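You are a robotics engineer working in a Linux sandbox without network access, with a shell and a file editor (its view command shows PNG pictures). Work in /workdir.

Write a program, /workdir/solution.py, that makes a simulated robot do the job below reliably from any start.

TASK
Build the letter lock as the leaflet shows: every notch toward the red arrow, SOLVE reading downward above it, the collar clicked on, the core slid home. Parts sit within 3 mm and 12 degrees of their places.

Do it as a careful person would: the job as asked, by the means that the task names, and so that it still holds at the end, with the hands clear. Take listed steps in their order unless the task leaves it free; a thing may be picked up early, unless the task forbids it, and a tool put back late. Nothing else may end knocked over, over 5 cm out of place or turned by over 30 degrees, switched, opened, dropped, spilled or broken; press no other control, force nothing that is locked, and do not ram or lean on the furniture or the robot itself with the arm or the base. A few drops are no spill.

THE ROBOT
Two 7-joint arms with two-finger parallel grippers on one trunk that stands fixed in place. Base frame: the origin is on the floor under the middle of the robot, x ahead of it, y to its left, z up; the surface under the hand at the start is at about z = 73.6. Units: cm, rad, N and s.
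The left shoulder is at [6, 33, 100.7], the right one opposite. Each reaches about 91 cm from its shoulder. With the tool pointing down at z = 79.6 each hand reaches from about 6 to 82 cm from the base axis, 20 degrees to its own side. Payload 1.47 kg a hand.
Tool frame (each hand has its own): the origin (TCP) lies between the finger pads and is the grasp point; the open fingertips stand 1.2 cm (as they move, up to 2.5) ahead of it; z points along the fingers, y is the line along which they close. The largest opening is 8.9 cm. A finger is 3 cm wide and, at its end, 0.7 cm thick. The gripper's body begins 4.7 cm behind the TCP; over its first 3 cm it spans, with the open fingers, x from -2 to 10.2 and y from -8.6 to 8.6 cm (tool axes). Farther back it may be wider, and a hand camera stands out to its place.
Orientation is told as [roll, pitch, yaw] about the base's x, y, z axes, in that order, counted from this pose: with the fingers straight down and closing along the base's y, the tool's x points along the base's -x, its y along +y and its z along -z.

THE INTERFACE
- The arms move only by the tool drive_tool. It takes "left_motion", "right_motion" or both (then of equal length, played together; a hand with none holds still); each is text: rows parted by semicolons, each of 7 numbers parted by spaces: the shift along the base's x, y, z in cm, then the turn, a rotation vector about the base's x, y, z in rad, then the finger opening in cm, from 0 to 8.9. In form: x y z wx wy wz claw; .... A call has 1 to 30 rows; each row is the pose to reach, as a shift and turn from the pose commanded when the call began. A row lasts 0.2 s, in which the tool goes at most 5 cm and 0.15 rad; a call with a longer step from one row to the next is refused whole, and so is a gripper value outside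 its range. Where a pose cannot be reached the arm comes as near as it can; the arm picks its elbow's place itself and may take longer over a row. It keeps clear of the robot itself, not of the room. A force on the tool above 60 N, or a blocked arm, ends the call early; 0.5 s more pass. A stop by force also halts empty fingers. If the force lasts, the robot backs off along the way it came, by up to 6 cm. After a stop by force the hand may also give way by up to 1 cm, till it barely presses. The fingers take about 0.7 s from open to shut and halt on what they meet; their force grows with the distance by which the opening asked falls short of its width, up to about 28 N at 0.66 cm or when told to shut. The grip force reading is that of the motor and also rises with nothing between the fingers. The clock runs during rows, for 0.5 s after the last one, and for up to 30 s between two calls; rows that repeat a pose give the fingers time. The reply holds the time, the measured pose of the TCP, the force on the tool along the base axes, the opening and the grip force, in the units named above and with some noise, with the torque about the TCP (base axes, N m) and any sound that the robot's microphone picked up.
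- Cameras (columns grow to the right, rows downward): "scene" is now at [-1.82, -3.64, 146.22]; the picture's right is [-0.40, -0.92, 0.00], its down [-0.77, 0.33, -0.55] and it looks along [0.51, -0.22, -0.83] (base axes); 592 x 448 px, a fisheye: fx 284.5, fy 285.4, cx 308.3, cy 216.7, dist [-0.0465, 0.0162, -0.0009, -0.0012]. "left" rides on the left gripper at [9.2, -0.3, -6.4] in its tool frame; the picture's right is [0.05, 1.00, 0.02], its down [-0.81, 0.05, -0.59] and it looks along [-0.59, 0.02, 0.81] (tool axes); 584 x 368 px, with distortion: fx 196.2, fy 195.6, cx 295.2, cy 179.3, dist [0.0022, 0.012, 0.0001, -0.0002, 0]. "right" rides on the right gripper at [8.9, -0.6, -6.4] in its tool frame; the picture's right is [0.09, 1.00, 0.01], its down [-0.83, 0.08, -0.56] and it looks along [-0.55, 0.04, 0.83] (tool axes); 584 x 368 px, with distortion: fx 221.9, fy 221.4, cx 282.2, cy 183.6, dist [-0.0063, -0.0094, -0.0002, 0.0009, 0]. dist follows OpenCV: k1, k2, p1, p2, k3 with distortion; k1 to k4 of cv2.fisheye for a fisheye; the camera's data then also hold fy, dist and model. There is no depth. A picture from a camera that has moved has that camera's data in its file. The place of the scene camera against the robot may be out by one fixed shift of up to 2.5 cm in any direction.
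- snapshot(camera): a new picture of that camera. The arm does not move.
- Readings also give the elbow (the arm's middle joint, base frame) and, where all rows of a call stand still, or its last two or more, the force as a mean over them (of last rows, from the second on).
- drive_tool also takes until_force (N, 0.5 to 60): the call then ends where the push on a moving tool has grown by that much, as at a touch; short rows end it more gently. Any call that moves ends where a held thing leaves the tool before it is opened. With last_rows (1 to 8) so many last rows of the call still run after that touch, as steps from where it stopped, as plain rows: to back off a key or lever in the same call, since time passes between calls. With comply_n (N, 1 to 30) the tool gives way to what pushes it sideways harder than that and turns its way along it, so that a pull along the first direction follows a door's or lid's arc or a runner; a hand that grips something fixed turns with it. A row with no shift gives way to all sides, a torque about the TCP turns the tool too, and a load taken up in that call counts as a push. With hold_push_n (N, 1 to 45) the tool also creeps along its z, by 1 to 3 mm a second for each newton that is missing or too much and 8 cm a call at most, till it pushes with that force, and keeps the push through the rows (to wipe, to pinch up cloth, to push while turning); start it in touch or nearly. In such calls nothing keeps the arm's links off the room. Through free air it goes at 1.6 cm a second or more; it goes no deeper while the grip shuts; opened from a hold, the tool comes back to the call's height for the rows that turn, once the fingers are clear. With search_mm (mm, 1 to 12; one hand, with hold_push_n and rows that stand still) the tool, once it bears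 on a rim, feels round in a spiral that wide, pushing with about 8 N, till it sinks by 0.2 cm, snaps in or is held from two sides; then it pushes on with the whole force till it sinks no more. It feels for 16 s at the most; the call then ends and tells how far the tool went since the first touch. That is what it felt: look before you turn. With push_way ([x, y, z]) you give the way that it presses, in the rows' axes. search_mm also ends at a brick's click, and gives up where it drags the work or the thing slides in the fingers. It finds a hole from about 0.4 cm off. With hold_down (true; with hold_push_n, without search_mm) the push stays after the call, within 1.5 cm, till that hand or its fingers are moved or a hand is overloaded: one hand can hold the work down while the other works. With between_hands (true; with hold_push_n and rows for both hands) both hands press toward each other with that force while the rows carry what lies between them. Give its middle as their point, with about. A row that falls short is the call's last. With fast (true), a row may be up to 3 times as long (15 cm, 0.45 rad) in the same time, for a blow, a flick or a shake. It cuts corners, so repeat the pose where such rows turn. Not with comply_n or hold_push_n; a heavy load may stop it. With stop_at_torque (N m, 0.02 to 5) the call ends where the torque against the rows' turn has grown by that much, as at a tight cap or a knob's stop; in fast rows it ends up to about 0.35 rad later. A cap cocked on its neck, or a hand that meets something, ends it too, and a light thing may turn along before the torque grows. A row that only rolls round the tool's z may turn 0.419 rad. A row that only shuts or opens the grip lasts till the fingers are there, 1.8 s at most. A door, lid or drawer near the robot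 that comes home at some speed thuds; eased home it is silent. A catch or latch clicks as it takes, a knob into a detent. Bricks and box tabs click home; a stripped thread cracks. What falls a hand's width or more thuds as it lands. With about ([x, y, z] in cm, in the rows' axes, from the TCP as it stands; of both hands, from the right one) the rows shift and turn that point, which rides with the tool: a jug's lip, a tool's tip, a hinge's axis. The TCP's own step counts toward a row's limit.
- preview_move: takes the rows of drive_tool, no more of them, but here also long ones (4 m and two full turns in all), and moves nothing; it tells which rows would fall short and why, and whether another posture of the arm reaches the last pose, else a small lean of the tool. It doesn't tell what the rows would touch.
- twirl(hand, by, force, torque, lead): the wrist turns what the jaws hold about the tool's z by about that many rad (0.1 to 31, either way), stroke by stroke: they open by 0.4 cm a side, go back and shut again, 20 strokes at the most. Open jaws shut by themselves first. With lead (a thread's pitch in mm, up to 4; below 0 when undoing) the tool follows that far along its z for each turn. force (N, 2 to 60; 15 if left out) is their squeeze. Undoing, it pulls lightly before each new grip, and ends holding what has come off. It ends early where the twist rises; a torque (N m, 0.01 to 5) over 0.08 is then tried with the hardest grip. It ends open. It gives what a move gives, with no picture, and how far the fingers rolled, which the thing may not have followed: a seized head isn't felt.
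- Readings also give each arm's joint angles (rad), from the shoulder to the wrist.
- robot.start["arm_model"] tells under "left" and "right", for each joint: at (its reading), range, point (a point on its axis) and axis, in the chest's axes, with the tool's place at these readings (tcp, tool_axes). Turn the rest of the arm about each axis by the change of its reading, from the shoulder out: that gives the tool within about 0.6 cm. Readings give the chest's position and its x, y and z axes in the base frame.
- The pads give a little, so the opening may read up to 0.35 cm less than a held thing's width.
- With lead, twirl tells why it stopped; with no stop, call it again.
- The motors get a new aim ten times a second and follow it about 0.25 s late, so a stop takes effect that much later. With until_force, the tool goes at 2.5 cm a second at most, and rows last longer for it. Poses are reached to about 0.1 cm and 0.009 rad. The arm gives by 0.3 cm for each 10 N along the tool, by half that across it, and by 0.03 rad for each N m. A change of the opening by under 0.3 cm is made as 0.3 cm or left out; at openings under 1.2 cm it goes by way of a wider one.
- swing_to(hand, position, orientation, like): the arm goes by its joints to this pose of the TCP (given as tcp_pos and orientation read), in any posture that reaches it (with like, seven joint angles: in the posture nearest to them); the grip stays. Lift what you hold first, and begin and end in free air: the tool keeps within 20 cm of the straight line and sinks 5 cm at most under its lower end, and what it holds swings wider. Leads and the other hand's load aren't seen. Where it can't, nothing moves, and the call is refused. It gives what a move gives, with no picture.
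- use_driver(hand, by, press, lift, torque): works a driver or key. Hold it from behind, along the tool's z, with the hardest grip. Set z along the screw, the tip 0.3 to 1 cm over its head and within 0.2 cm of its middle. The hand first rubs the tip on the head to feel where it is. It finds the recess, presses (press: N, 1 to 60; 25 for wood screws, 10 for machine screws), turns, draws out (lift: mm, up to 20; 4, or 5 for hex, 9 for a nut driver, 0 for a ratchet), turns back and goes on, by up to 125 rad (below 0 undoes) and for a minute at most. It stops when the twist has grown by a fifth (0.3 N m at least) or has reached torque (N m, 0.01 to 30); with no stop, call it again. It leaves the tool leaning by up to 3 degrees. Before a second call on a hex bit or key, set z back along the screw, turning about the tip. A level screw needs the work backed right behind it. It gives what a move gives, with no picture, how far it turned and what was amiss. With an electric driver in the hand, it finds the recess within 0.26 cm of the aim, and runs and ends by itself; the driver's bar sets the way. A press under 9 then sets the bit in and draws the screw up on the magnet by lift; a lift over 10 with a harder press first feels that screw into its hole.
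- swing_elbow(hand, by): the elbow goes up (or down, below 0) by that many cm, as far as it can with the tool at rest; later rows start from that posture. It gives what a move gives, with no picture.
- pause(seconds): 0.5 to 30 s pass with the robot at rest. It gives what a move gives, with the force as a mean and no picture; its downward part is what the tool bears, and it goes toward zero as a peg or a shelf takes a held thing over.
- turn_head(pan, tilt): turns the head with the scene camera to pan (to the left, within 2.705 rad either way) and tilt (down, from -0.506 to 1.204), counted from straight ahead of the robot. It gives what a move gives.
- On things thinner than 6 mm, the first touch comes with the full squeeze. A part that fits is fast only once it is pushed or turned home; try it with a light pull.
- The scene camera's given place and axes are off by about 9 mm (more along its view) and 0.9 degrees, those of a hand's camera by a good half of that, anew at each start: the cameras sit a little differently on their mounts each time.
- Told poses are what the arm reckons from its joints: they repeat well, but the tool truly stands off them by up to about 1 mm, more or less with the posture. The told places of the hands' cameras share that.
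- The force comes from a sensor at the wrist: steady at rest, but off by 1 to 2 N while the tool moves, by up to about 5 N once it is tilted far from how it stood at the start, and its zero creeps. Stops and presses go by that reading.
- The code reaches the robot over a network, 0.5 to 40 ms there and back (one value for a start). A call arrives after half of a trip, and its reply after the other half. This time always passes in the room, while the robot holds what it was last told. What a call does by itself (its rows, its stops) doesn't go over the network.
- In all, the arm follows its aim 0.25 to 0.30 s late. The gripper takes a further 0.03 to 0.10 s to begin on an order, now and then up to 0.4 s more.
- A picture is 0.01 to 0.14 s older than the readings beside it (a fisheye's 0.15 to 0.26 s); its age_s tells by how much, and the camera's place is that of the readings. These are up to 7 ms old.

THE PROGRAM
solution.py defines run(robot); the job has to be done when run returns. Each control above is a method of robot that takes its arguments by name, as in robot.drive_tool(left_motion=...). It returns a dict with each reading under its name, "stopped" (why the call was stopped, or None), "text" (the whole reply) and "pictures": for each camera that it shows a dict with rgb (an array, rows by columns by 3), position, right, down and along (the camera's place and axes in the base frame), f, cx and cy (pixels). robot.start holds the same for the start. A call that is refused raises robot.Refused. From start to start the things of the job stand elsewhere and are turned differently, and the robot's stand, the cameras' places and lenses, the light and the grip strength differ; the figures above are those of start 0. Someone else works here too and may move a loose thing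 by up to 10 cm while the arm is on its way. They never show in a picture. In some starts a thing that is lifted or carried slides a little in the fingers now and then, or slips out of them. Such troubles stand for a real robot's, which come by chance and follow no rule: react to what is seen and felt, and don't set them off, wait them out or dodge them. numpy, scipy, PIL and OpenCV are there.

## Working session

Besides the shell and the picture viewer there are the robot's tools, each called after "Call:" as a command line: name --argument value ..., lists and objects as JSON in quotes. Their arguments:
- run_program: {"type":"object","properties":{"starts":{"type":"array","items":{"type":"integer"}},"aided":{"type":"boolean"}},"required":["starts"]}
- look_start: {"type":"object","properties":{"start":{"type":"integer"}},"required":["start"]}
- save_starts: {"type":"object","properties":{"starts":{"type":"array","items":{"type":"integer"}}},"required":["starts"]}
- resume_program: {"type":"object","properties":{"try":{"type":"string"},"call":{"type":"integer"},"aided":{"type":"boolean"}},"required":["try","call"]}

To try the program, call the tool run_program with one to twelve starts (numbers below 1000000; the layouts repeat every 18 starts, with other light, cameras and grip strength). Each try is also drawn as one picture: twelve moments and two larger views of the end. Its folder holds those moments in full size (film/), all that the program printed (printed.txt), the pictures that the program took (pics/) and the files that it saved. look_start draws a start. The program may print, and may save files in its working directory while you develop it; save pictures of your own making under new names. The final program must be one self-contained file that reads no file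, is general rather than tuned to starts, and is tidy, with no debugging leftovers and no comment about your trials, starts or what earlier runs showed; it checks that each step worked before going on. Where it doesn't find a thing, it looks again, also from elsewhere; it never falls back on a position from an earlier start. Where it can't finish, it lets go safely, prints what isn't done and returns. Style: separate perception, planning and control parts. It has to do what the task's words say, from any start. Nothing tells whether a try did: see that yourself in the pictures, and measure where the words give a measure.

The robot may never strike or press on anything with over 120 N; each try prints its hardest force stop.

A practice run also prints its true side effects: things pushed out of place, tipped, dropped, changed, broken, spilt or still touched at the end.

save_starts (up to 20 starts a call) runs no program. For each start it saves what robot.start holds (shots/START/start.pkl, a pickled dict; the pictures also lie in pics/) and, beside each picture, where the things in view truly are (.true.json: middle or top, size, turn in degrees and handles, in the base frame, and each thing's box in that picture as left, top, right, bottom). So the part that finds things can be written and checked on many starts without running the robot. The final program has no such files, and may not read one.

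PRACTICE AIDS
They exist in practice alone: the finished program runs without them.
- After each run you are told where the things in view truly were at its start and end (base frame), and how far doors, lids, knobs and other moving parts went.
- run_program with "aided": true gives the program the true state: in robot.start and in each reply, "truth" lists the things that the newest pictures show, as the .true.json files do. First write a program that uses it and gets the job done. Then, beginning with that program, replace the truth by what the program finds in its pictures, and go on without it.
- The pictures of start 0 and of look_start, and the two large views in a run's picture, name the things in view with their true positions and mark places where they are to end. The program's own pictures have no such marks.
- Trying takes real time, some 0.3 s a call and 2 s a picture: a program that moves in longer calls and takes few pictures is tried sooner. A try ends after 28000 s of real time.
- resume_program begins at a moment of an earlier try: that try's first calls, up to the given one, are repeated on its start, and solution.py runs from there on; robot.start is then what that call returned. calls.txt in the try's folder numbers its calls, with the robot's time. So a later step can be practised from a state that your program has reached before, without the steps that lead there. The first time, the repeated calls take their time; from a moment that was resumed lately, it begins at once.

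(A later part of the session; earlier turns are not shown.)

```bash
cd /workdir && cat src/00_head.py src/10_shapes.py src/20_pic.py
```

```text
"""Builds the letter lock: five layers of spacer, tumbler and letter ring, then collar and core.

Perception fits edge models of the parts to the pictures of the hand cameras, planning picks
hands, grips and viewpoints that are in reach and clear of everything, control moves the arms,
and the job ties them together and checks every step.  Units: cm, rad, N.
"""
from dataclasses import dataclass, field, replace
from itertools import cycle, islice, product

import cv2
import numpy as np
from scipy.spatial.transform import Rotation

WORD = "SOLVE"
HANDS = ("left", "right")
SIDE = {"left": 1, "right": -1}
OTHER = {"left": "right", "right": "left"}
UP = np.array([0.0, 0.0, 1.0])
SIXTH = np.pi / 3
WIDE_OPEN = 8.9
CAMERA_PLACE = np.array([8.9, 0.0, -6.2])  # roughly, in the tool's frame
ROUGH_LEVEL = 75.4  # of the board, until the hand cameras have measured it
SEEN, SURE = 0.3, 0.45  # the shares of its edges that show when a thing is found, or beyond doubt


class Trouble(Exception):
    """A step did not work out."""


# ======================================================================================
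# Geometry
# ======================================================================================

def turn(vector):
    return Rotation.from_rotvec(vector).as_matrix()


def about_z(angle):
    return turn([0.0, 0.0, angle])


def heading(angle):
    return np.array([np.cos(angle), np.sin(angle), 0.0])


def wrap(angle, period=2 * np.pi):
    return (angle + period / 2) % period - period / 2


def unit(vectors):
    return vectors / np.maximum(np.linalg.norm(vectors, axis=-1, keepdims=True), 1e-9)


class Pose:
    """A rigid placement: the origin p and the axes R (as columns)."""

    def __init__(self, p=(0, 0, 0), R=None):
        self.p = np.array(p, float)
        self.R = np.eye(3) if R is None else R

    def __matmul__(self, other):
        return Pose(self.outward(other.p), self.R @ other.R)

    def inverse(self):
        return Pose(-self.p @ self.R, self.R.T)

    def outward(self, points):
        return np.asarray(points) @ self.R.T + self.p

    def inward(self, points):
        return (np.asarray(points) - self.p) @ self.R

    def shifted(self, shift):
        return Pose(self.p + shift, self.R)

    def raised(self, height):
        return self.shifted(height * UP)

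    def spun(self, angle):
        return Pose(self.p, self.R @ about_z(angle))

    def nudged(self, twist):
        """This pose after a small shift and turn, both given in its own axes."""
        return self @ Pose(twist[:3], turn(twist[3:]))

    def angle_to(self, other):
        return Rotation.from_matrix(self.R.T @ other.R).magnitude()

    def distance_to(self, other):
        return np.linalg.norm(self.p - other.p)

    @property
    def twist(self):
        return np.r_[self.p, Rotation.from_matrix(self.R).as_rotvec()]

    @property
    def yaw(self):
        return np.arctan2(self.R[1, 0] - self.R[0, 1], self.R[0, 0] + self.R[1, 1])

    @property
    def tilt(self):
        return np.arccos(np.clip(self.R[2, 2], -1, 1))


FINGERS_DOWN = np.diag([-1.0, 1.0, -1.0])


def tool_axes(yaw, lean=0.0, roll=0.0):
    """The tool's axes.  The camera looks toward yaw; a lean above 0 lowers the camera."""
    return Rotation.from_euler("xyz", [roll, -lean, yaw]).as_matrix() @ FINGERS_DOWN


def tool_angles(axes):
    roll, pitch, yaw = Rotation.from_matrix(axes @ FINGERS_DOWN).as_euler("xyz")
    return np.array([yaw, -pitch, roll])


def tool_pose(reading, hand):
    roll, pitch, yaw = reading[f"{hand}_orientation"]
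    return Pose(reading[f"{hand}_tcp_pos"], tool_axes(yaw, -pitch, roll))


# ======================================================================================
# Shapes.  Each stands on its origin, with x toward its notch or mark; one factor, found
# from the pictures, scales the whole kit.
# ======================================================================================

class Prism:
    """An outline (counterclockwise) with holes (clockwise), drawn out along z."""

    CELL = 0.025

    def __init__(self, outlines, bottom, top, spacing=0.2):
        self.outlines, self.bottom, self.top, self.spacing = outlines, bottom, top, spacing
        corners = np.vstack(outlines)
        self.low, self.high = np.r_[corners.min(0), bottom], np.r_[corners.max(0), top]
        self.cell = max(self.CELL, np.ptp(corners, axis=0).max() / 400)
        self.solid = np.zeros((np.ptp(corners, axis=0) / self.cell + 2).astype(int)[::-1], np.uint8)
        cv2.fillPoly(self.solid, [np.rint((o - self.low[:2]) / self.cell).astype(np.int32)
                                  for o in outlines], 1)

    def edges(self):
        """Rows of point, tangent (as long as its piece of edge), both face normals, roundness."""
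        def spots(length):
            count = max(1, round(length / self.spacing))
            return [((i + 0.5) / count, 1 / count) for i in range(count)]

        rows, height = [], self.top - self.bottom
        for outline in self.outlines:
            corners = np.c_[outline, np.full(len(outline), self.bottom)]
            sides = np.roll(corners, -1, 0) - corners
            normals = unit(np.cross(sides, UP))
            for corner, side, normal, before in zip(corners, sides, normals, np.roll(normals, 1, 0)):
                for at, share in spots(np.linalg.norm(side)):
                    rows.append([*(corner + at * side + height * UP), *(share * side), *normal, *UP, 0])
                    if height:
                        rows.append([*(corner + at * side), *(share * side), *normal, *-UP, 0])
                for at, share in spots(height) if height else ():
                    rows.append([*(corner + at * height * UP), *(share * height * UP),
                                 *normal, *before, normal @ before > 0.95])
        return rows

    def hides(self, points, eye):
        """Which of the points cannot be seen from the eye because of this prism."""
        rays = unit(eye - points) + 1e-9
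        ends = np.stack([(self.low - points) / rays, (self.high - points) / rays])
        enter = np.maximum(ends.min(0).max(1), 0.12)
        leave = np.minimum(ends.max(0).min(1), np.linalg.norm(eye - points, axis=1))
        hidden = enter < leave
        if hidden.any():
            along = np.linspace(enter[hidden], leave[hidden], 24)[..., None]
            cells = np.rint((points[hidden] + along * rays[hidden] - self.low) / self.cell).astype(int)
            hidden[hidden] = self.solid[cells[..., 1], cells[..., 0]].any(0)
        return hidden


class Shape:
    """A rigid thing made of prisms, with points sampled along its edges."""

    def __init__(self, name, prisms, sides=0):
        self.name, self.prisms, self.sides = name, prisms, sides
        self.height = max(prism.top for prism in prisms)
        self.radius = max(np.linalg.norm(np.vstack(p.outlines), axis=1).max() for p in prisms)
        self.width = 2 * max(prism.high[0] if sides else prism.high[1] for prism in prisms)
        tables = [np.array(prism.edges(), float) for prism in prisms]
        table = np.vstack(tables)
        self.points, self.tangents = table[:, 0:3], table[:, 3:6]
        self.faces, self.round = table[:, 6:12].reshape(-1, 2, 3), table[:, 12] > 0
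        self.owner = np.repeat(np.arange(len(prisms)), [len(t) for t in tables])

    def visible(self, eye):
        """The indices of the edge points that show from the eye (given in the shape's frame)."""
        facing = (np.einsum("nfk,nk->nf", self.faces, eye - self.points) > 0).sum(1)
        shown = np.flatnonzero(np.where(self.round, facing == 1, facing > 0))
        for i, prism in enumerate(self.prisms):
            grazing = self.round[shown] & (self.owner[shown] == i)
            lift = np.where(grazing, 0.05, 0.02)[:, None] * unit(self.faces[shown].sum(1))
            shown = shown[~prism.hides(self.points[shown] + lift, eye)]
        return shown


def arc(radius, first, last):
    angles = np.radians(np.linspace(first, last, int(abs(last - first) / 7.5) + 2))
    return radius * np.c_[np.cos(angles), np.sin(angles)]


def circle(radius):
    return arc(radius, 0, 360)[:-1]


def hexagon(across):
    angles = SIXTH * (np.arange(6) + 0.5)
    return across / np.sqrt(3) * np.c_[np.cos(angles), np.sin(angles)]


def rectangle(x0, x1, y0, y1):
    return np.array([[x0, y0], [x1, y0], [x1, y1], [x0, y1]], float)


def arrow(tip, foot, half_width, level):
    return Prism([np.array([[tip, 0], [foot, half_width], [foot, -half_width]])], level, level)


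def bore(keyed):
    """The hole of a part that goes on the post: a notch in front and maybe a key behind."""
    back = [arc(1.565, 15, 164), arc(1.265, 164, 196), arc(1.565, 196, 345)] if keyed else [arc(1.57, 15, 345)]
    return np.vstack([arc(2.04, -15, 15), *back])[::-1]


def split_tube(outer, inner, front, back):
    half = np.vstack([arc(outer, front, 180 - back), arc(inner, 180 - back, front)])
    return [half, half[::-1] * [1, -1]]


POST_RADIUS, POST_TOP, FLANGE_TOP, LAYER = 1.5, 14.66, 3.4, 2.0
COLLAR_LEVEL, SHAFT_RADIUS, SHAFT = 13.55, 1.115, 11.4
BOARD_HALF, BOARD_HEIGHT = np.array([17.0, 42.05]), 1.4
CUP_PLACE = np.array([10.0, -10.5, 0.0])  # the cup that is part of the board

STAND = Shape("stand", [Prism([rectangle(-5.91, 5.91, -6.41, 6.41)], 0.04, 2.03, 0.4),
                        Prism([circle(3.07)], 2.2, FLANGE_TOP - 0.06),
                        Prism(split_tube(POST_RADIUS, 1.21, 14, 22.5), FLANGE_TOP, POST_TOP, 0.3),
                        arrow(3.2, 5.6, 1.14, 2.0)])
SPACER = Shape("spacer", [Prism([circle(2.7), bore(True)], 0, 0.79)])
TUMBLER = Shape("tumbler", [Prism([hexagon(4.58), bore(False)], 0, 1.15)], sides=6)
RING = Shape("letter ring", [Prism([hexagon(5.69), hexagon(4.72)[::-1]], 0, 1.12)], sides=6)
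COLLAR = Shape("collar", [Prism([circle(2.7), bore(True)], 0, 1.2), arrow(2.62, 2.12, 0.33, 1.2)])
CORE = Shape("core", [Prism([circle(SHAFT_RADIUS)], 0, SHAFT, 0.3), Prism([circle(1.59)], SHAFT, 13.08),
                      arrow(1.3, -0.2, 0.6, 13.18),
                      *(Prism([rectangle(1.0, 1.85, -0.21, 0.21)], 0.35 + z, 0.75 + z, 0.4)
                        for z in LAYER * np.arange(len(WORD)))])
CORE_HEAD = Shape("core head", CORE.prisms[1:3])
BOX_RIM = Shape("box", [Prism([rectangle(-14.3, 14.3, -8.4, 8.4)], 0, 0, 0.3)])
BOARD = Shape("board", [Prism([rectangle(-17.0, 17.0, -42.05, 42.05)], -BOARD_HEIGHT, 0, 0.7),
                        Prism([rectangle(-16.42, 16.42, -41.48, 41.48)], 0, 0, 0.7)])


@dataclass(eq=False)
class Body:
    """A shape at a place."""

    shape: Shape
    pose: Pose
    scale: float

    @property
    def height(self):
        return self.shape.height * self.scale

    @property
    def width(self):
        return self.shape.width * self.scale

    @property
    def top(self):
        return self.pose.outward(self.height * UP)

    def at(self, pose):
        return replace(self, pose=pose)

    def outward(self, points):
        return self.pose.outward(np.asarray(points) * self.scale)

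    def inward(self, points):
        return self.pose.inward(points) / self.scale

    def hides(self, points, eye):
        points, eye = self.inward(points), self.inward(eye)
        return np.any([prism.hides(points, eye) for prism in self.shape.prisms], axis=0)


def finger_reach(gap):
    """How far the fingertips stand ahead of the TCP at this opening."""
    return np.interp(gap, [0, 2, 3, 4, 5, 6, 7, 8, 8.9],
                     [2.4, 2.45, 2.42, 2.33, 2.19, 2.01, 1.78, 1.48, 1.17])


# ======================================================================================
# Perception: pictures and model fitting
# ======================================================================================

def sample(image, pixels):
    """The image's values at these (column, row) places; zero outside it."""
    flat = np.asarray(pixels, np.float32).reshape(-1, 2)
    padded = np.pad(flat, ((0, 1024 - len(flat) % 1024), (0, 0))).reshape(-1, 1024, 2)
    values = cv2.remap(image, padded, None, cv2.INTER_LINEAR).reshape(-1, image.shape[2])
    return values[:len(flat)].reshape(*np.shape(pixels)[:-1], image.shape[2])


def edge_maps(image, blur, grain):
    """Edge direction (as a doubled angle) and strength: raw, and relative to nearby edges."""
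    smooth = cv2.GaussianBlur(image, (0, 0), blur)
    dx, dy = (cv2.Scharr(smooth, cv2.CV_32F, *d, scale=1 / 32) for d in ((1, 0), (0, 1)))
    total = np.ones((1, 3), np.float32)
    xx, yy, xy = (cv2.transform(v, total) for v in (dx * dx, dy * dy, dx * dy))
    raw = np.dstack([xx - yy, 2 * xy])
    nearby = cv2.dilate(xx + yy, np.ones((2 * round(1.5 * blur) + 1,) * 2, np.uint8))
    floor = grain * (1 + cv2.transform(smooth, total) / 250)
    return raw, raw / (nearby + floor ** 2)[..., None]


def doubled(normals):
    x, y = normals[..., 0], normals[..., 1]
    return np.stack([x * x - y * y, 2 * x * y], -1)


class Picture:
    """One picture with its camera.  mounts holds each camera's correction to its told place."""

    def __init__(self, reading, camera, mounts):
        data = reading["pictures"][camera]
        self.camera, self.mounts = camera, mounts
        self.rgb = np.asarray(data["rgb"], np.float32)
        left, _, right = np.linalg.svd(np.c_[data["right"], data["down"], data["along"]])
        self.told = Pose(data["position"], left @ right)
        self.focal = np.array([data["f"], data.get("fy", data["f"])])
        self.centre = np.array([data["cx"], data["cy"]])
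        self.lens = np.asarray(data.get("dist", np.zeros(5)), float)
        self.fisheye = data.get("model") == "fisheye"
        self.hands = [(tool_pose(reading, hand), reading[f"{hand}_finger_gap"]) for hand in HANDS]
        self._edges = None

    @property
    def pose(self):
        return self.told @ self.mounts[self.camera]

    def project(self, points, pose=None):
        local = (pose or self.pose).inward(points)
        xy = local[..., :2] / np.maximum(local[..., 2:], 1e-3)
        r2, k = (xy ** 2).sum(-1, keepdims=True) + 1e-12, self.lens
        if self.fisheye:
            a2 = np.arctan(np.sqrt(r2)) ** 2
            xy = xy * np.sqrt(a2 / r2) * (1 + a2 * (k[0] + a2 * (k[1] + a2 * (k[2] + a2 * k[3]))))
        else:
            r2, skew = np.minimum(r2, 6.0), k[[3, 2]]
            slant = np.clip(xy @ skew, -0.01, 0.01)[..., None]
            xy = xy * (1 + r2 * (k[0] + r2 * (k[1] + r2 * k[4])) + 2 * slant) + r2 * skew
        return xy * self.focal + self.centre

    def shows(self, points):
        """Which points lie in the frame and are not behind a gripper."""
        pixels = self.project(points)
        shown = np.all((pixels > 3) & (pixels < np.array(self.rgb.shape[1::-1]) - 4), -1)
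        for tool, gap in self.hands:
            eye, tip = tool.inward(self.pose.p), finger_reach(gap)
            rays = tool.inward(points) - eye + 1e-9
            blocks = [([-2.2, -8.6, -16.0], [2.2, 8.6, -4.5])]
            for side in (1, -1):
                blocks += [([-1.6, side * (gap / 2 + 0.02), -4.5], [1.6, side * (gap / 2 + 0.8), tip + 0.05]),
                           ([-1.6, side * (gap / 2 + 0.8), -4.5], [1.6, side * (gap / 2 + 2.4), tip - 4])]
            for block in blocks:
                first, second = (np.array(block) - eye)[:, None] / rays.reshape(-1, 3)
                enter, leave = np.minimum(first, second).max(1), np.maximum(first, second).min(1)
                shown &= ~((enter < leave) & (leave > 0) & (enter < 1)).reshape(shown.shape)
        return shown

    def colours(self, points):
        return sample(self.rgb, self.project(points))

    def edges_across(self, pixels, normals, raw=False):
        """How well an edge with the given normal shows at each place (about 1 at the most)."""
        if self._edges is None:
            fine = cv2.resize(self.rgb, None, fx=2, fy=2, interpolation=cv2.INTER_LANCZOS4)
            self._edges = edge_maps(fine, 1.2, 1.3)
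        return (sample(self._edges[0 if raw else 1], 2 * pixels + 0.5) * doubled(normals)).sum(-1)


class Outline:
    """The edges of a body that one picture should show, and how they move with the body."""

    def __init__(self, body, picture, around=()):
        eye, shape = picture.pose.p, body.shape
        shown = shape.visible(body.inward(eye))
        shown = shown[picture.shows(body.outward(shape.points[shown]))]
        for other in around:
            shown = shown[~other.hides(body.outward(shape.points[shown]), eye)]
        self.picture, self.model = picture, shape.points[shown]
        points = body.outward(self.model)
        self.pixels, *beside = picture.project(points + 0.01 * np.eye(4, 3, -1)[:, None])
        along = picture.project(body.outward(self.model + 0.1 * shape.tangents[shown])) - self.pixels
        self.normals = unit(along[:, ::-1] * [1, -1])
        self.weights = np.minimum(10 * np.linalg.norm(along, axis=1), 3.0) / 3
        self.points, self.pull = points, (100 * (beside - self.pixels) * self.normals).sum(-1).T
        self.rates = self.rates_about(body.pose)

    def rates_about(self, frame):
        """Pixels moved across each edge per unit of the body's shift, turn and growth in this frame."""
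        arm, along = frame.inward(self.points), self.pull @ frame.R
        return np.c_[along, np.cross(arm, along), (arm * along).sum(1)]

    def profiles(self, offsets, raw=False):
        places = self.pixels[:, None] + offsets[:, None] * self.normals[:, None]
        return self.picture.edges_across(places, self.normals[:, None], raw)

    def evidence(self):
        return self.picture.edges_across(self.pixels, self.normals)

    def match(self, reach):
        """How far across each model edge the picture's edge lies, and how sure that is."""
        offsets = np.arange(-2 * reach - 1, 2 * reach + 1.01, 0.5)
        strength, clear = self.profiles(offsets, raw=True), self.profiles(offsets)
        before, here, after = strength[:, :-2], strength[:, 1:-1], strength[:, 2:]
        merit = ((here > before) & (here >= after)) * np.maximum(clear[:, 1:-1], 0)
        rows = np.arange(len(merit))
        best = np.argmax(merit * np.exp(-0.5 * (offsets[1:-1] / reach) ** 2), axis=1)
        before, here, after = before[rows, best], here[rows, best], after[rows, best]
        fine = np.clip((after - before) / np.maximum(2 * here - before - after, 1e-6), -1, 1) / 4
        return offsets[best + 1] + fine, self.weights * merit[rows, best]


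def support(body, pictures, around=()):
    """The share of the body's visible edges that the pictures bear out."""
    outlines = [Outline(body, picture, around) for picture in pictures]
    return sum(o.evidence() @ o.weights for o in outlines) / (sum(o.weights.sum() for o in outlines) + 2)


def changed(body, step):
    return Body(body.shape, body.pose.nudged(step[:6]), body.scale * (1 + step[6]))


def play(across, up=0.0, tilt=0.0, spin=0.0, growth=0.0):
    """How far a fit may move a body, in the body's own axes."""
    return np.array([across, across, up, tilt, tilt, spin, growth])


def search(body, pictures, freedom, around=()):
    """Moves the body, within its freedom, to where most of its edges are borne out."""
    chance = np.random.default_rng(0)
    offsets = np.arange(-14, 14.01, 0.5)
    for spread in (0.6, 0.25):
        outlines = [Outline(body, picture, around) for picture in pictures]
        rates = np.vstack([o.rates for o in outlines]) * freedom
        if len(rates) < 10:
            break
        table = np.vstack([np.maximum(o.profiles(offsets), -0.2) * o.weights[:, None] for o in outlines])
        some = chance.permutation(len(rates))[:300]
        rates, table = rates[some], table[some].astype(np.float32)
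        best, cloud = np.zeros(7), spread ** 2 * np.eye(7)
        for blur in (3.0, 2.0, 1.0, 0.5):
            soft = np.pad(cv2.GaussianBlur(table, (13, 1), blur), ((0, 0), (1, 1)))
            steps = np.vstack([np.zeros(7), best, chance.multivariate_normal(best, cloud, 500)])
            cells = np.clip(np.rint(2 * steps @ rates.T) + soft.shape[1] // 2, 0, soft.shape[1] - 1)
            merit = soft[np.arange(len(rates)), cells.astype(int)].sum(1)
            order = np.argsort(-merit * np.exp(-0.02 * (steps ** 2).sum(1)))
            best, cloud = steps[order[0]], np.cov(steps[order[:25]].T) + 1e-4 * np.eye(7)
        body = changed(body, best * freedom)
    return body


def robust_step(rates, gaps, sure, reach, moved):
    """The step that best closes the gaps, heedless of outliers and loath to stray far."""
    step = np.zeros(len(moved))
    for _ in range(4):
        weighted = rates.T * sure / (1 + ((gaps - rates @ step) / (0.7 * reach)) ** 2) ** 2
        step = np.linalg.solve(weighted @ rates + np.eye(len(moved)), weighted @ gaps - moved)
    return step


def refine(body, pictures, freedom, around=()):
    """Settles the body on the nearest edges, to a fraction of a pixel."""
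    moved = np.zeros(7)
    for reach in (1.5, 1.0, 0.7):
        outlines = [Outline(body, picture, around) for picture in pictures]
        rates = np.vstack([o.rates for o in outlines]) * freedom
        step = robust_step(rates, *np.hstack([o.match(reach) for o in outlines]), reach, moved)
        moved += step
        body = changed(body, step * freedom)
    return body


def fit(body, pictures, freedom, around=()):
    return refine(search(body, pictures, freedom, around), pictures, freedom, around)
```

```bash
cd /workdir && cat src/25_plan_view.py src/27_find.py src/28_letters.py
```

```text
class PlanView:
    """The pictures laid onto a piece of a plane: x runs down the rows, y along the columns."""

    def __init__(self, pictures, plane, half, per_cm):
        self.plane, self.per_cm, self.half = plane, per_cm, np.ceil(half)
        x, y = (np.arange(-h, h) + 0.5 for h in self.half)
        grid = plane.outward(np.stack(np.meshgrid(x, y, [0.0], indexing="ij"), -1)[:, :, 0])
        self.size, self.layers = (len(x) * per_cm, len(y) * per_cm), []
        for picture in pictures:
            rays = picture.pose.p - grid
            detail = np.maximum(rays @ plane.R[:, 2], 0) / np.linalg.norm(rays, axis=-1) ** 3
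            weight = 1000 * detail * picture.shows(grid)
            if weight.any():
                pixels = self.enlarged(np.clip(picture.project(grid), -1e4, 1e4))
                image = cv2.remap(picture.rgb, pixels, None, cv2.INTER_CUBIC, borderMode=cv2.BORDER_REPLICATE)
                self.layers.append((np.maximum(image, 0), self.enlarged(weight)[..., None]))

    def enlarged(self, coarse):
        return cv2.resize(coarse.astype(np.float32), self.size[::-1])

    def blend(self, feature):
        """The mean of a feature over the pictures, where near and square-on ones count most."""
        total, weights = 0 * feature(np.ones((*self.size, 3), np.float32)), 1e-3
        for image, weight in self.layers:
            total, weights = total + weight * feature(image), weights + weight
        return total / weights

    def scan(self, image, stencil, spins, count=1, scale=1.0):
        """The best places for a stencil, as (score, pose).  stencil(spin) gives points and values."""
        scores = []
        for spin in spins:
            points, values = stencil(spin)
            cells = np.rint((points @ about_z(spin).T)[:, :2] * scale * self.per_cm).astype(int)
            middle = np.abs(cells).max(0)
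            kernel = np.zeros((*(2 * middle + 1), image.shape[2]), np.float32)
            np.add.at(kernel, tuple((cells + middle).T), values)
            scores.append(sum(cv2.filter2D(image[..., i], -1, kernel[..., i], borderType=cv2.BORDER_REPLICATE)
                              for i in range(image.shape[2])))
        best, which = np.max(scores, axis=0), np.argmax(scores, axis=0)
        return [(best[cell], self.plane @ Pose([*(np.add(cell, 0.5) / self.per_cm - self.half), 0],
                                               about_z(spins[which[cell]])))
                for cell in peaks(best, 3 * self.per_cm, count)]


def peaks(scores, apart, count):
    """The cells of the highest local maxima."""
    cells = np.argwhere(scores == cv2.dilate(scores, np.ones((apart, apart), np.uint8)))
    return [tuple(cell) for cell in cells[np.argsort(-scores[tuple(cells.T)])[:count]]]


def greenness(image):
    return np.clip(np.log((image[..., 1:2] + 12) / (image[..., :1] + 12)), -0.4, 0.4)


def blueness(image):
    return np.log((image[..., 2:] + 12) / (image[..., :1] + 12))


def patch_stencil(inner, outer):
    """Weighs a rectangle (x0, x1, y0, y1) against what lies round it within a larger one."""
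    x, y = (v.ravel() for v in np.meshgrid(np.arange(*outer[:2], 0.3), np.arange(*outer[2:], 0.3)))
    inside = (x > inner[0]) & (x < inner[1]) & (y > inner[2]) & (y < inner[3])
    return lambda spin: (np.c_[x, y, 0 * x], (inside / inside.sum() - ~inside / (~inside).sum())[:, None])


def nearest(pictures, body, count):
    """The pictures that show the body best."""
    points = body.outward(body.shape.points[::len(body.shape.points) // 25])
    return sorted(pictures, key=lambda picture: picture.shows(points) @ (
        -1 / ((points - picture.pose.p) ** 2).sum(1)))[:count]


def best_of(bodies, pictures, around=()):
    return max(bodies, key=lambda body: support(body, pictures, around))


def find_board(pictures, level):
    """The green board, roughly, if its top lies near this level."""
    view = PlanView(pictures, Pose([52, 0, level]), (50, 90), 1)
    image, found = view.blend(greenness), []
    for scale in (0.9, 0.95, 1.0):
        x, y = BOARD_HALF * scale - 0.4
        stencil = patch_stencil((-x, x, -y, y), (-x - 4, x + 4, -y - 4, y + 4))
        score, pose = view.scan(image, stencil, np.radians(np.arange(-40, 41, 1.5)))[0]
        found.append((score, Body(BOARD, pose, scale)))
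    score, board = max(found, key=lambda entry: entry[0])
    return board if score > 0.15 else None


def find_stand(pictures, board):
    """The stand, roughly: the one large patch on the board that is not green."""
    view = PlanView(pictures, board.pose.raised(1.5), BOARD_HALF * board.scale + 1, 2)
    stencil = patch_stencil((-6, 6, -6, 6), (-8.5, 8.5, -8.5, 8.5))
    pose = view.scan(-view.blend(greenness), stencil, np.radians(np.arange(0, 90, 4)))[0][1]
    stand = Body(STAND, pose.raised(-1.5), board.scale)
    trials = []
    for quarter in range(4):
        turned = stand.at(stand.pose.spun(quarter * np.pi / 2))
        fits = [(search(turned, [picture], play(1.3, 1.0, 0.01, 0.12)), picture)
                for picture in nearest(pictures, stand, 4)]
        trials.append((sum(support(body, [picture]) for body, picture in fits), fits[0][0]))
    pose = max(trials, key=lambda trial: trial[0])[1].pose
    return stand.at(Pose([*pose.p[:2], board.pose.p[2]], about_z(pose.yaw)))


def calibrate(bodies, pictures, reaches):
    """Fits bodies that stand level on the board together with the places of the hand cameras.

    The bodies share their height and scale.  Each picture may be off a little on its own.
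    """
    mounts = pictures[0].mounts
    first_body, first_picture = 14, 14 + 3 * len(bodies)
    freedom = np.r_[np.tile([0.4] * 3 + [0.008] * 3, 2), 1.0, 0.03, np.tile([1.0, 1.0, 0.1], len(bodies)),
                    np.tile([0.03] * 3 + [0.001] * 3, len(pictures))]
    for reach in reaches:
        rates, matches = [], []
        for (i, body), (j, picture) in product(enumerate(bodies), enumerate(pictures)):
            outline = Outline(body, picture)
            if outline.weights.sum() < 25:
                continue
            if reach < 3:
                matches.append(outline.match(reach))
            else:
                found = search(body, [picture], reach * play(0.15, 0.12, 0.001, 0.05 / body.shape.radius))
                pixels = picture.project(found.outward(outline.model))
                matches.append((((pixels - outline.pixels) * outline.normals).sum(1),
                                outline.weights * np.maximum(picture.edges_across(pixels, outline.normals), 0)))
            rows, of_camera = np.zeros((len(outline.model), len(freedom))), -outline.rates_about(picture.pose)[:, :6]
            for start, block in ((6 * HANDS.index(picture.camera), of_camera), (12, outline.rates[:, [2, 6]]),
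                                 (first_body + 3 * i, outline.rates[:, [0, 1, 5]]), (first_picture + 6 * j, of_camera)):
                rows[:, start:start + block.shape[1]] = block
            rates.append(rows * freedom)
        moved = np.zeros(len(freedom))
        moved[:12] = np.concatenate([mounts[hand].twist for hand in HANDS])
        step = freedom * robust_step(np.vstack(rates), *np.hstack(matches), reach, moved / freedom)
        for hand, twist in zip(HANDS, step[:12].reshape(2, 6)):
            mounts[hand] = mounts[hand].nudged(twist)
        bodies = [changed(body, np.array([x, y, step[12], 0, 0, spin, step[13]]))
                  for body, (x, y, spin) in zip(bodies, step[first_body:first_picture].reshape(-1, 3))]
    return bodies


def edginess(image):
    return edge_maps(image, 1.0, 1.3)[1]


def rim_stencil(shape):
    """Weighs the edges of the shape's top face."""
    top = shape.points[:, 2] > shape.height - 0.01
    shares = np.linalg.norm(shape.tangents[top], axis=1, keepdims=True)
    normals = shape.faces[top, 0]
    return lambda spin: (shape.points[top], doubled((normals @ about_z(spin).T)[:, 1::-1]) * shares / shares.sum())


def resting_planes(board):
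    """Where a part can lie: on the board, on the table, or aslant on the board's edge."""
    half, drop = BOARD_HALF * board.scale, BOARD_HEIGHT * board.scale
    planes = [(board.pose, half + 3.5), (board.pose.raised(-drop), half + 16)]
    for quarter, slope in product(range(4), (0.3, 0.39, 0.48, 0.57)):
        out, along = np.roll(half, quarter)
        edge = board.pose.spun(quarter * np.pi / 2) @ Pose([out, 0, 0], turn([0, slope, 0]))
        planes.append((edge @ Pose([drop / np.sin(slope) - 2.6, 0, 0]), np.array([4.0, along + 4])))
    return planes


def loose_play(body):
    """A part that lies level can only be off within its plane."""
    return play(0.25, 0.3, 0.15, 0.12) if body.pose.tilt > 0.1 else play(0.25, 0.03, 0.003, 0.12)


def orient(body, pictures, around=()):
    """Turns the body to where its notch, or its row of pegs, shows."""
    if body.shape is RING:
        return body
    spins = np.linspace(0, 2 * np.pi, body.shape.sides or 48, endpoint=False)
    return best_of([body.at(body.pose.spun(spin)) for spin in spins], pictures, around)


def greyness(body, pictures, board):
    """How blue against red the part's top is, with the felt beside it to cancel the colour cast."""
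    top = body.outward(np.insert(circle(2.3), 2, body.shape.height, axis=1))
    felt = board.outward([(x, y, 0) for x in range(-15, 16, 2) for y in range(-39, 40, 2)])

    def tint(picture, points):
        colours = picture.colours(points[picture.shows(points)]) + 5
        return np.median(np.log(colours[:, 2] / colours[:, 0]))

    return np.mean([tint(picture, top) - tint(picture, felt) for picture in nearest(pictures, body, 3)
                    if picture.shows(top).any() and picture.shows(felt).any()] or [-np.inf])


def find_parts(shapes, pictures, board, around, centre=None, radius=None):
    """The flat parts of these shapes that the pictures show, within the radius if one is given."""
    hints = []
    for (plane, half), height in product(resting_planes(board), {round(2.6 * s.height) / 2.6 for s in shapes}):
        low, high = -half, half
        if radius:
            middle = plane.inward(centre)[:2]
            low, high = np.maximum(low, middle - radius - 3.5), np.minimum(high, middle + radius + 3.5)
        if np.any(high - low < 7):
            continue
        view = PlanView(pictures, plane @ Pose([*(low + high) / 2, height * board.scale]), (high - low) / 2, 7)
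        edges = view.blend(edginess)
        for shape in (shape for shape in shapes if abs(shape.height - height) < 0.2):
            spins = np.arange(0, SIXTH, 0.105) if shape.sides else [0.0]
            hints += [(score, Body(shape, pose @ Pose(-height * board.scale * UP), board.scale))
                      for score, pose in view.scan(edges, rim_stencil(shape), spins, 12, board.scale) if score > 0.17]
    hints.sort(key=lambda hint: -hint[0])
    found = []
    for score, body in hints:
        if any(score < 0.7 * rival and other.pose.distance_to(body.pose) < 3 for rival, other in hints):
            continue
        views = nearest(pictures, body, 3)
        body = fit(body, views, loose_play(body), around)
        found.append((support(body, views, around), body, views))
    parts = []
    for merit, body, views in sorted(found, key=lambda entry: -entry[0]):
        if merit > SEEN and all(body.pose.distance_to(other.pose) > 3.5 for other in parts):
            parts.append(refine(orient(body, views, around), views, loose_play(body), around))
    return parts


def column_votes(picture, feet, radius, height):
    """How well both sides of an upright column show, for each of these places of its foot."""
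    bearing, dip = np.meshgrid(np.arange(-3.4, 3.4, 0.0025), np.arange(0, 1.5, 0.015))
    rays = np.dstack([np.cos(bearing), np.sin(bearing), -np.tan(dip)])
    pixels = picture.project(picture.pose.p + rays)
    normals = unit(np.gradient(pixels, axis=0)[..., ::-1] * [1, -1])
    summed = np.cumsum(picture.edges_across(pixels, normals), axis=0, dtype=np.float32)[..., None]
    x, y, z = np.moveaxis(feet - picture.pose.p, -1, 0)
    distance = np.hypot(x, y) + 1e-3
    top, foot = (np.clip(np.arctan2(-z - level, distance), 0, 1.45) / 0.015 for level in (height, 0))
    sides = [(np.arctan2(y, x) + side * radius / distance + 3.4) / 0.0025 for side in (1, -1)]
    votes = [sample(summed, np.dstack([side, foot])) - sample(summed, np.dstack([side, top])) for side in sides]
    return np.clip(np.array(votes)[..., 0] / (foot - top + 5), 0, None).prod(0) ** 0.5


def standing_hints(pictures, board):
    """Poses in which the core might stand upright, on the board or beside it."""
    half = BOARD_HALF * board.scale
    x, y = np.meshgrid(*(np.arange(-h - 14, h + 14, 0.125) for h in half))
    beside = (np.abs(x) > half[0]) | (np.abs(y) > half[1])
    feet = board.pose.outward(np.dstack([x, y, -BOARD_HEIGHT * board.scale * beside]))
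    votes = sum(column_votes(picture, feet, SHAFT_RADIUS * board.scale, SHAFT * board.scale) for picture in pictures)
    return [Pose(feet[cell]) for cell in peaks(votes, 16, 6)]


def ruddiness(image):
    """How much redder narrow things are than what lies round them."""
    red = cv2.blur(np.maximum(np.log((image[..., 0] + 5) / (image[..., 1] + 5)), 0.2), (3, 3))
    narrow = cv2.morphologyEx(red, cv2.MORPH_TOPHAT, cv2.getStructuringElement(cv2.MORPH_ELLIPSE, (15, 15)))
    return np.minimum(narrow, 0.25)[..., None]


def toppled_hints(pictures, board, leaflet):
    """Poses in which the core might lie, or lean from the board's edge against the leaflet."""
    planes = [(board.pose.raised(height), BOARD_HALF + 14) for height in (0.0, 1.3, 2.6)]
    edge = Pose(board.outward([BOARD_HALF[0] + 0.6, 0, -0.6]), board.pose.R)
    planes += [(edge @ Pose(R=turn([0, -slope, 0])) @ Pose([6, board.pose.inward(leaflet.p)[1], 0]), (14, 26))
               for slope in (0.4, 0.6, 0.8, 1.0)]
    stencil, found = patch_stencil((-6.3, 6.3, -1, 1), (-9, 9, -3, 3)), []
    for plane, half in planes:
        view = PlanView(pictures, plane, half, 3)
        found += view.scan(view.blend(ruddiness), stencil, np.radians(np.arange(0, 180, 5)), 3)
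    lying = Pose([-CORE.height / 2 * board.scale, 0, 0], turn([0, np.pi / 2, 0]))
    return [pose.spun(spin) @ lying for score, pose in sorted(found, key=lambda entry: -entry[0])[:4] for spin in (0, np.pi)]


def find_core(hints, freedom, pictures, stand):
    """The core at whichever of these rough poses the pictures bear out."""
    for pose in hints:
        core = Body(CORE, pose, stand.scale)
        views = nearest(pictures, core, 4)
        core = fit(core, views, freedom, [stand])
        if core.pose.distance_to(stand.pose) > 5 and support(core, views, [stand]) > SEEN / 2:
            core = fit(orient(core, views[:3], [stand]), views, loose_play(core), [stand])
            if all(support(body, views, [stand]) > SEEN for body in (core, replace(core, shape=CORE_HEAD))):
                return core
    return None


def find_leaflet(pictures, board):
    """The middle of the leaflet's lower edge, behind the board, with x pointing backward."""
    behind = Pose([BOARD_HALF[0] * board.scale + 14, 0, 0.5 - BOARD_HEIGHT])
    view = PlanView(pictures, board.pose @ behind, (13, 45), 2)
    x, y = np.meshgrid([-1.5, -1, -0.5, 0.5, 1, 1.5], np.arange(-20.5, 20.5, 0.25))
    stencil = np.c_[x.ravel(), y.ravel(), 0 * x.ravel()], np.sign(x).reshape(-1, 1)
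    return view.scan(view.blend(blueness), lambda spin: stencil, np.radians(np.arange(-24, 25, 1)))[0][1].raised(-0.5)


def find_box(pictures, board):
    """The middle of the rim of the cardboard box beside the board."""
    view = PlanView(pictures, board.pose @ Pose([22, BOARD_HALF[1] * board.scale + 16, 5.5]), (28, 20), 3)
    return max((view.scan(view.blend(edginess), rim_stencil(BOX_RIM), [0.0], 1, scale)[0]
                for scale in (0.94, 0.97, 1.0, 1.03, 1.06)), key=lambda entry: entry[0])[1]


# The letters as pen strokes (0.1 mm), in their order round a ring: counterclockwise from its x.
GLYPHS = {"A": [[(-17, -46), (-8, 43), (8, 43), (17, -46)], [(-12, -24), (12, -24)]],
          "E": [[(12, 43), (-12, 43), (-12, -43), (12, -43)], [(-12, 2), (10, 2)]],
          "L": [[(-8, 45), (-8, -43), (14, -43)]],
          "O": [[(0, 43), (-14, 35), (-14, -35), (0, -43), (14, -35), (14, 35), (0, 43)]],
          "S": [[(14, 28), (11, 41), (-9, 42), (-14, 20), (14, -12), (13, -40), (-10, -42), (-15, -24)]],
          "V": [[(-16, 46), (-6, -43), (6, -43), (16, 46)]]}


def glyph(letter):
    """The letter's ink on the middle of a ring's face."""
    strokes = [np.int32(line) * np.int32([1, -1]) + 60 for line in GLYPHS[letter]]
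    ink = cv2.polylines(np.zeros((121, 121), np.float32), strokes, False, 1, 18)
    return cv2.resize(ink, (40, 40), interpolation=cv2.INTER_AREA)


def letter_scores(ring, picture, around=()):
    """For each face of the ring, how well it looks like each letter; larger views count more."""
    across, up = np.meshgrid(np.linspace(-0.585, 0.585, 40), np.linspace(0.465, -0.465, 32))
    patch = np.dstack([np.full_like(up, RING.width / 2), across, up + RING.height / 2])
    scores = np.zeros((6, 6))
    for face in range(6):
        points = ring.outward(patch @ about_z(face * SIXTH).T)
        corners = points[::31, ::39].reshape(-1, 3)
        sides = picture.project(corners[1:3]) - picture.project(corners[0])
        area = np.linalg.det(sides)
        if area < 15 or not picture.shows(corners).all() or any(b.hides(corners, picture.pose.p).any() for b in around):
            continue
        blur_down, blur_across = 25 * np.linalg.norm(sides, axis=1) / area
        grey = picture.colours(points).mean(-1)
        ink = 1 - grey / (grey[:, [0, 2, -3, -1]].mean(1, keepdims=True) + 1)
        for i, letter in enumerate(GLYPHS):
            model = cv2.GaussianBlur(glyph(letter), (0, 0), blur_across, sigmaY=blur_down,
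                                     borderType=cv2.BORDER_CONSTANT)[4:-4, 2:-2]
            scores[face, i] = area / 50 * cv2.matchTemplate(ink, model, cv2.TM_CCOEFF_NORMED).max()
    return scores


def read_ring(ring, pictures, around=()):
    """The ring with its x turned to the first letter, and how clear that reading is."""
    scores = sum(letter_scores(ring, picture, around) for picture in pictures)
    totals = np.array([np.trace(np.roll(scores, -face, axis=0)) for face in range(6)])
    return ring.at(ring.pose.spun(totals.argmax() * SIXTH)), np.diff(np.sort(totals))[-1]
```

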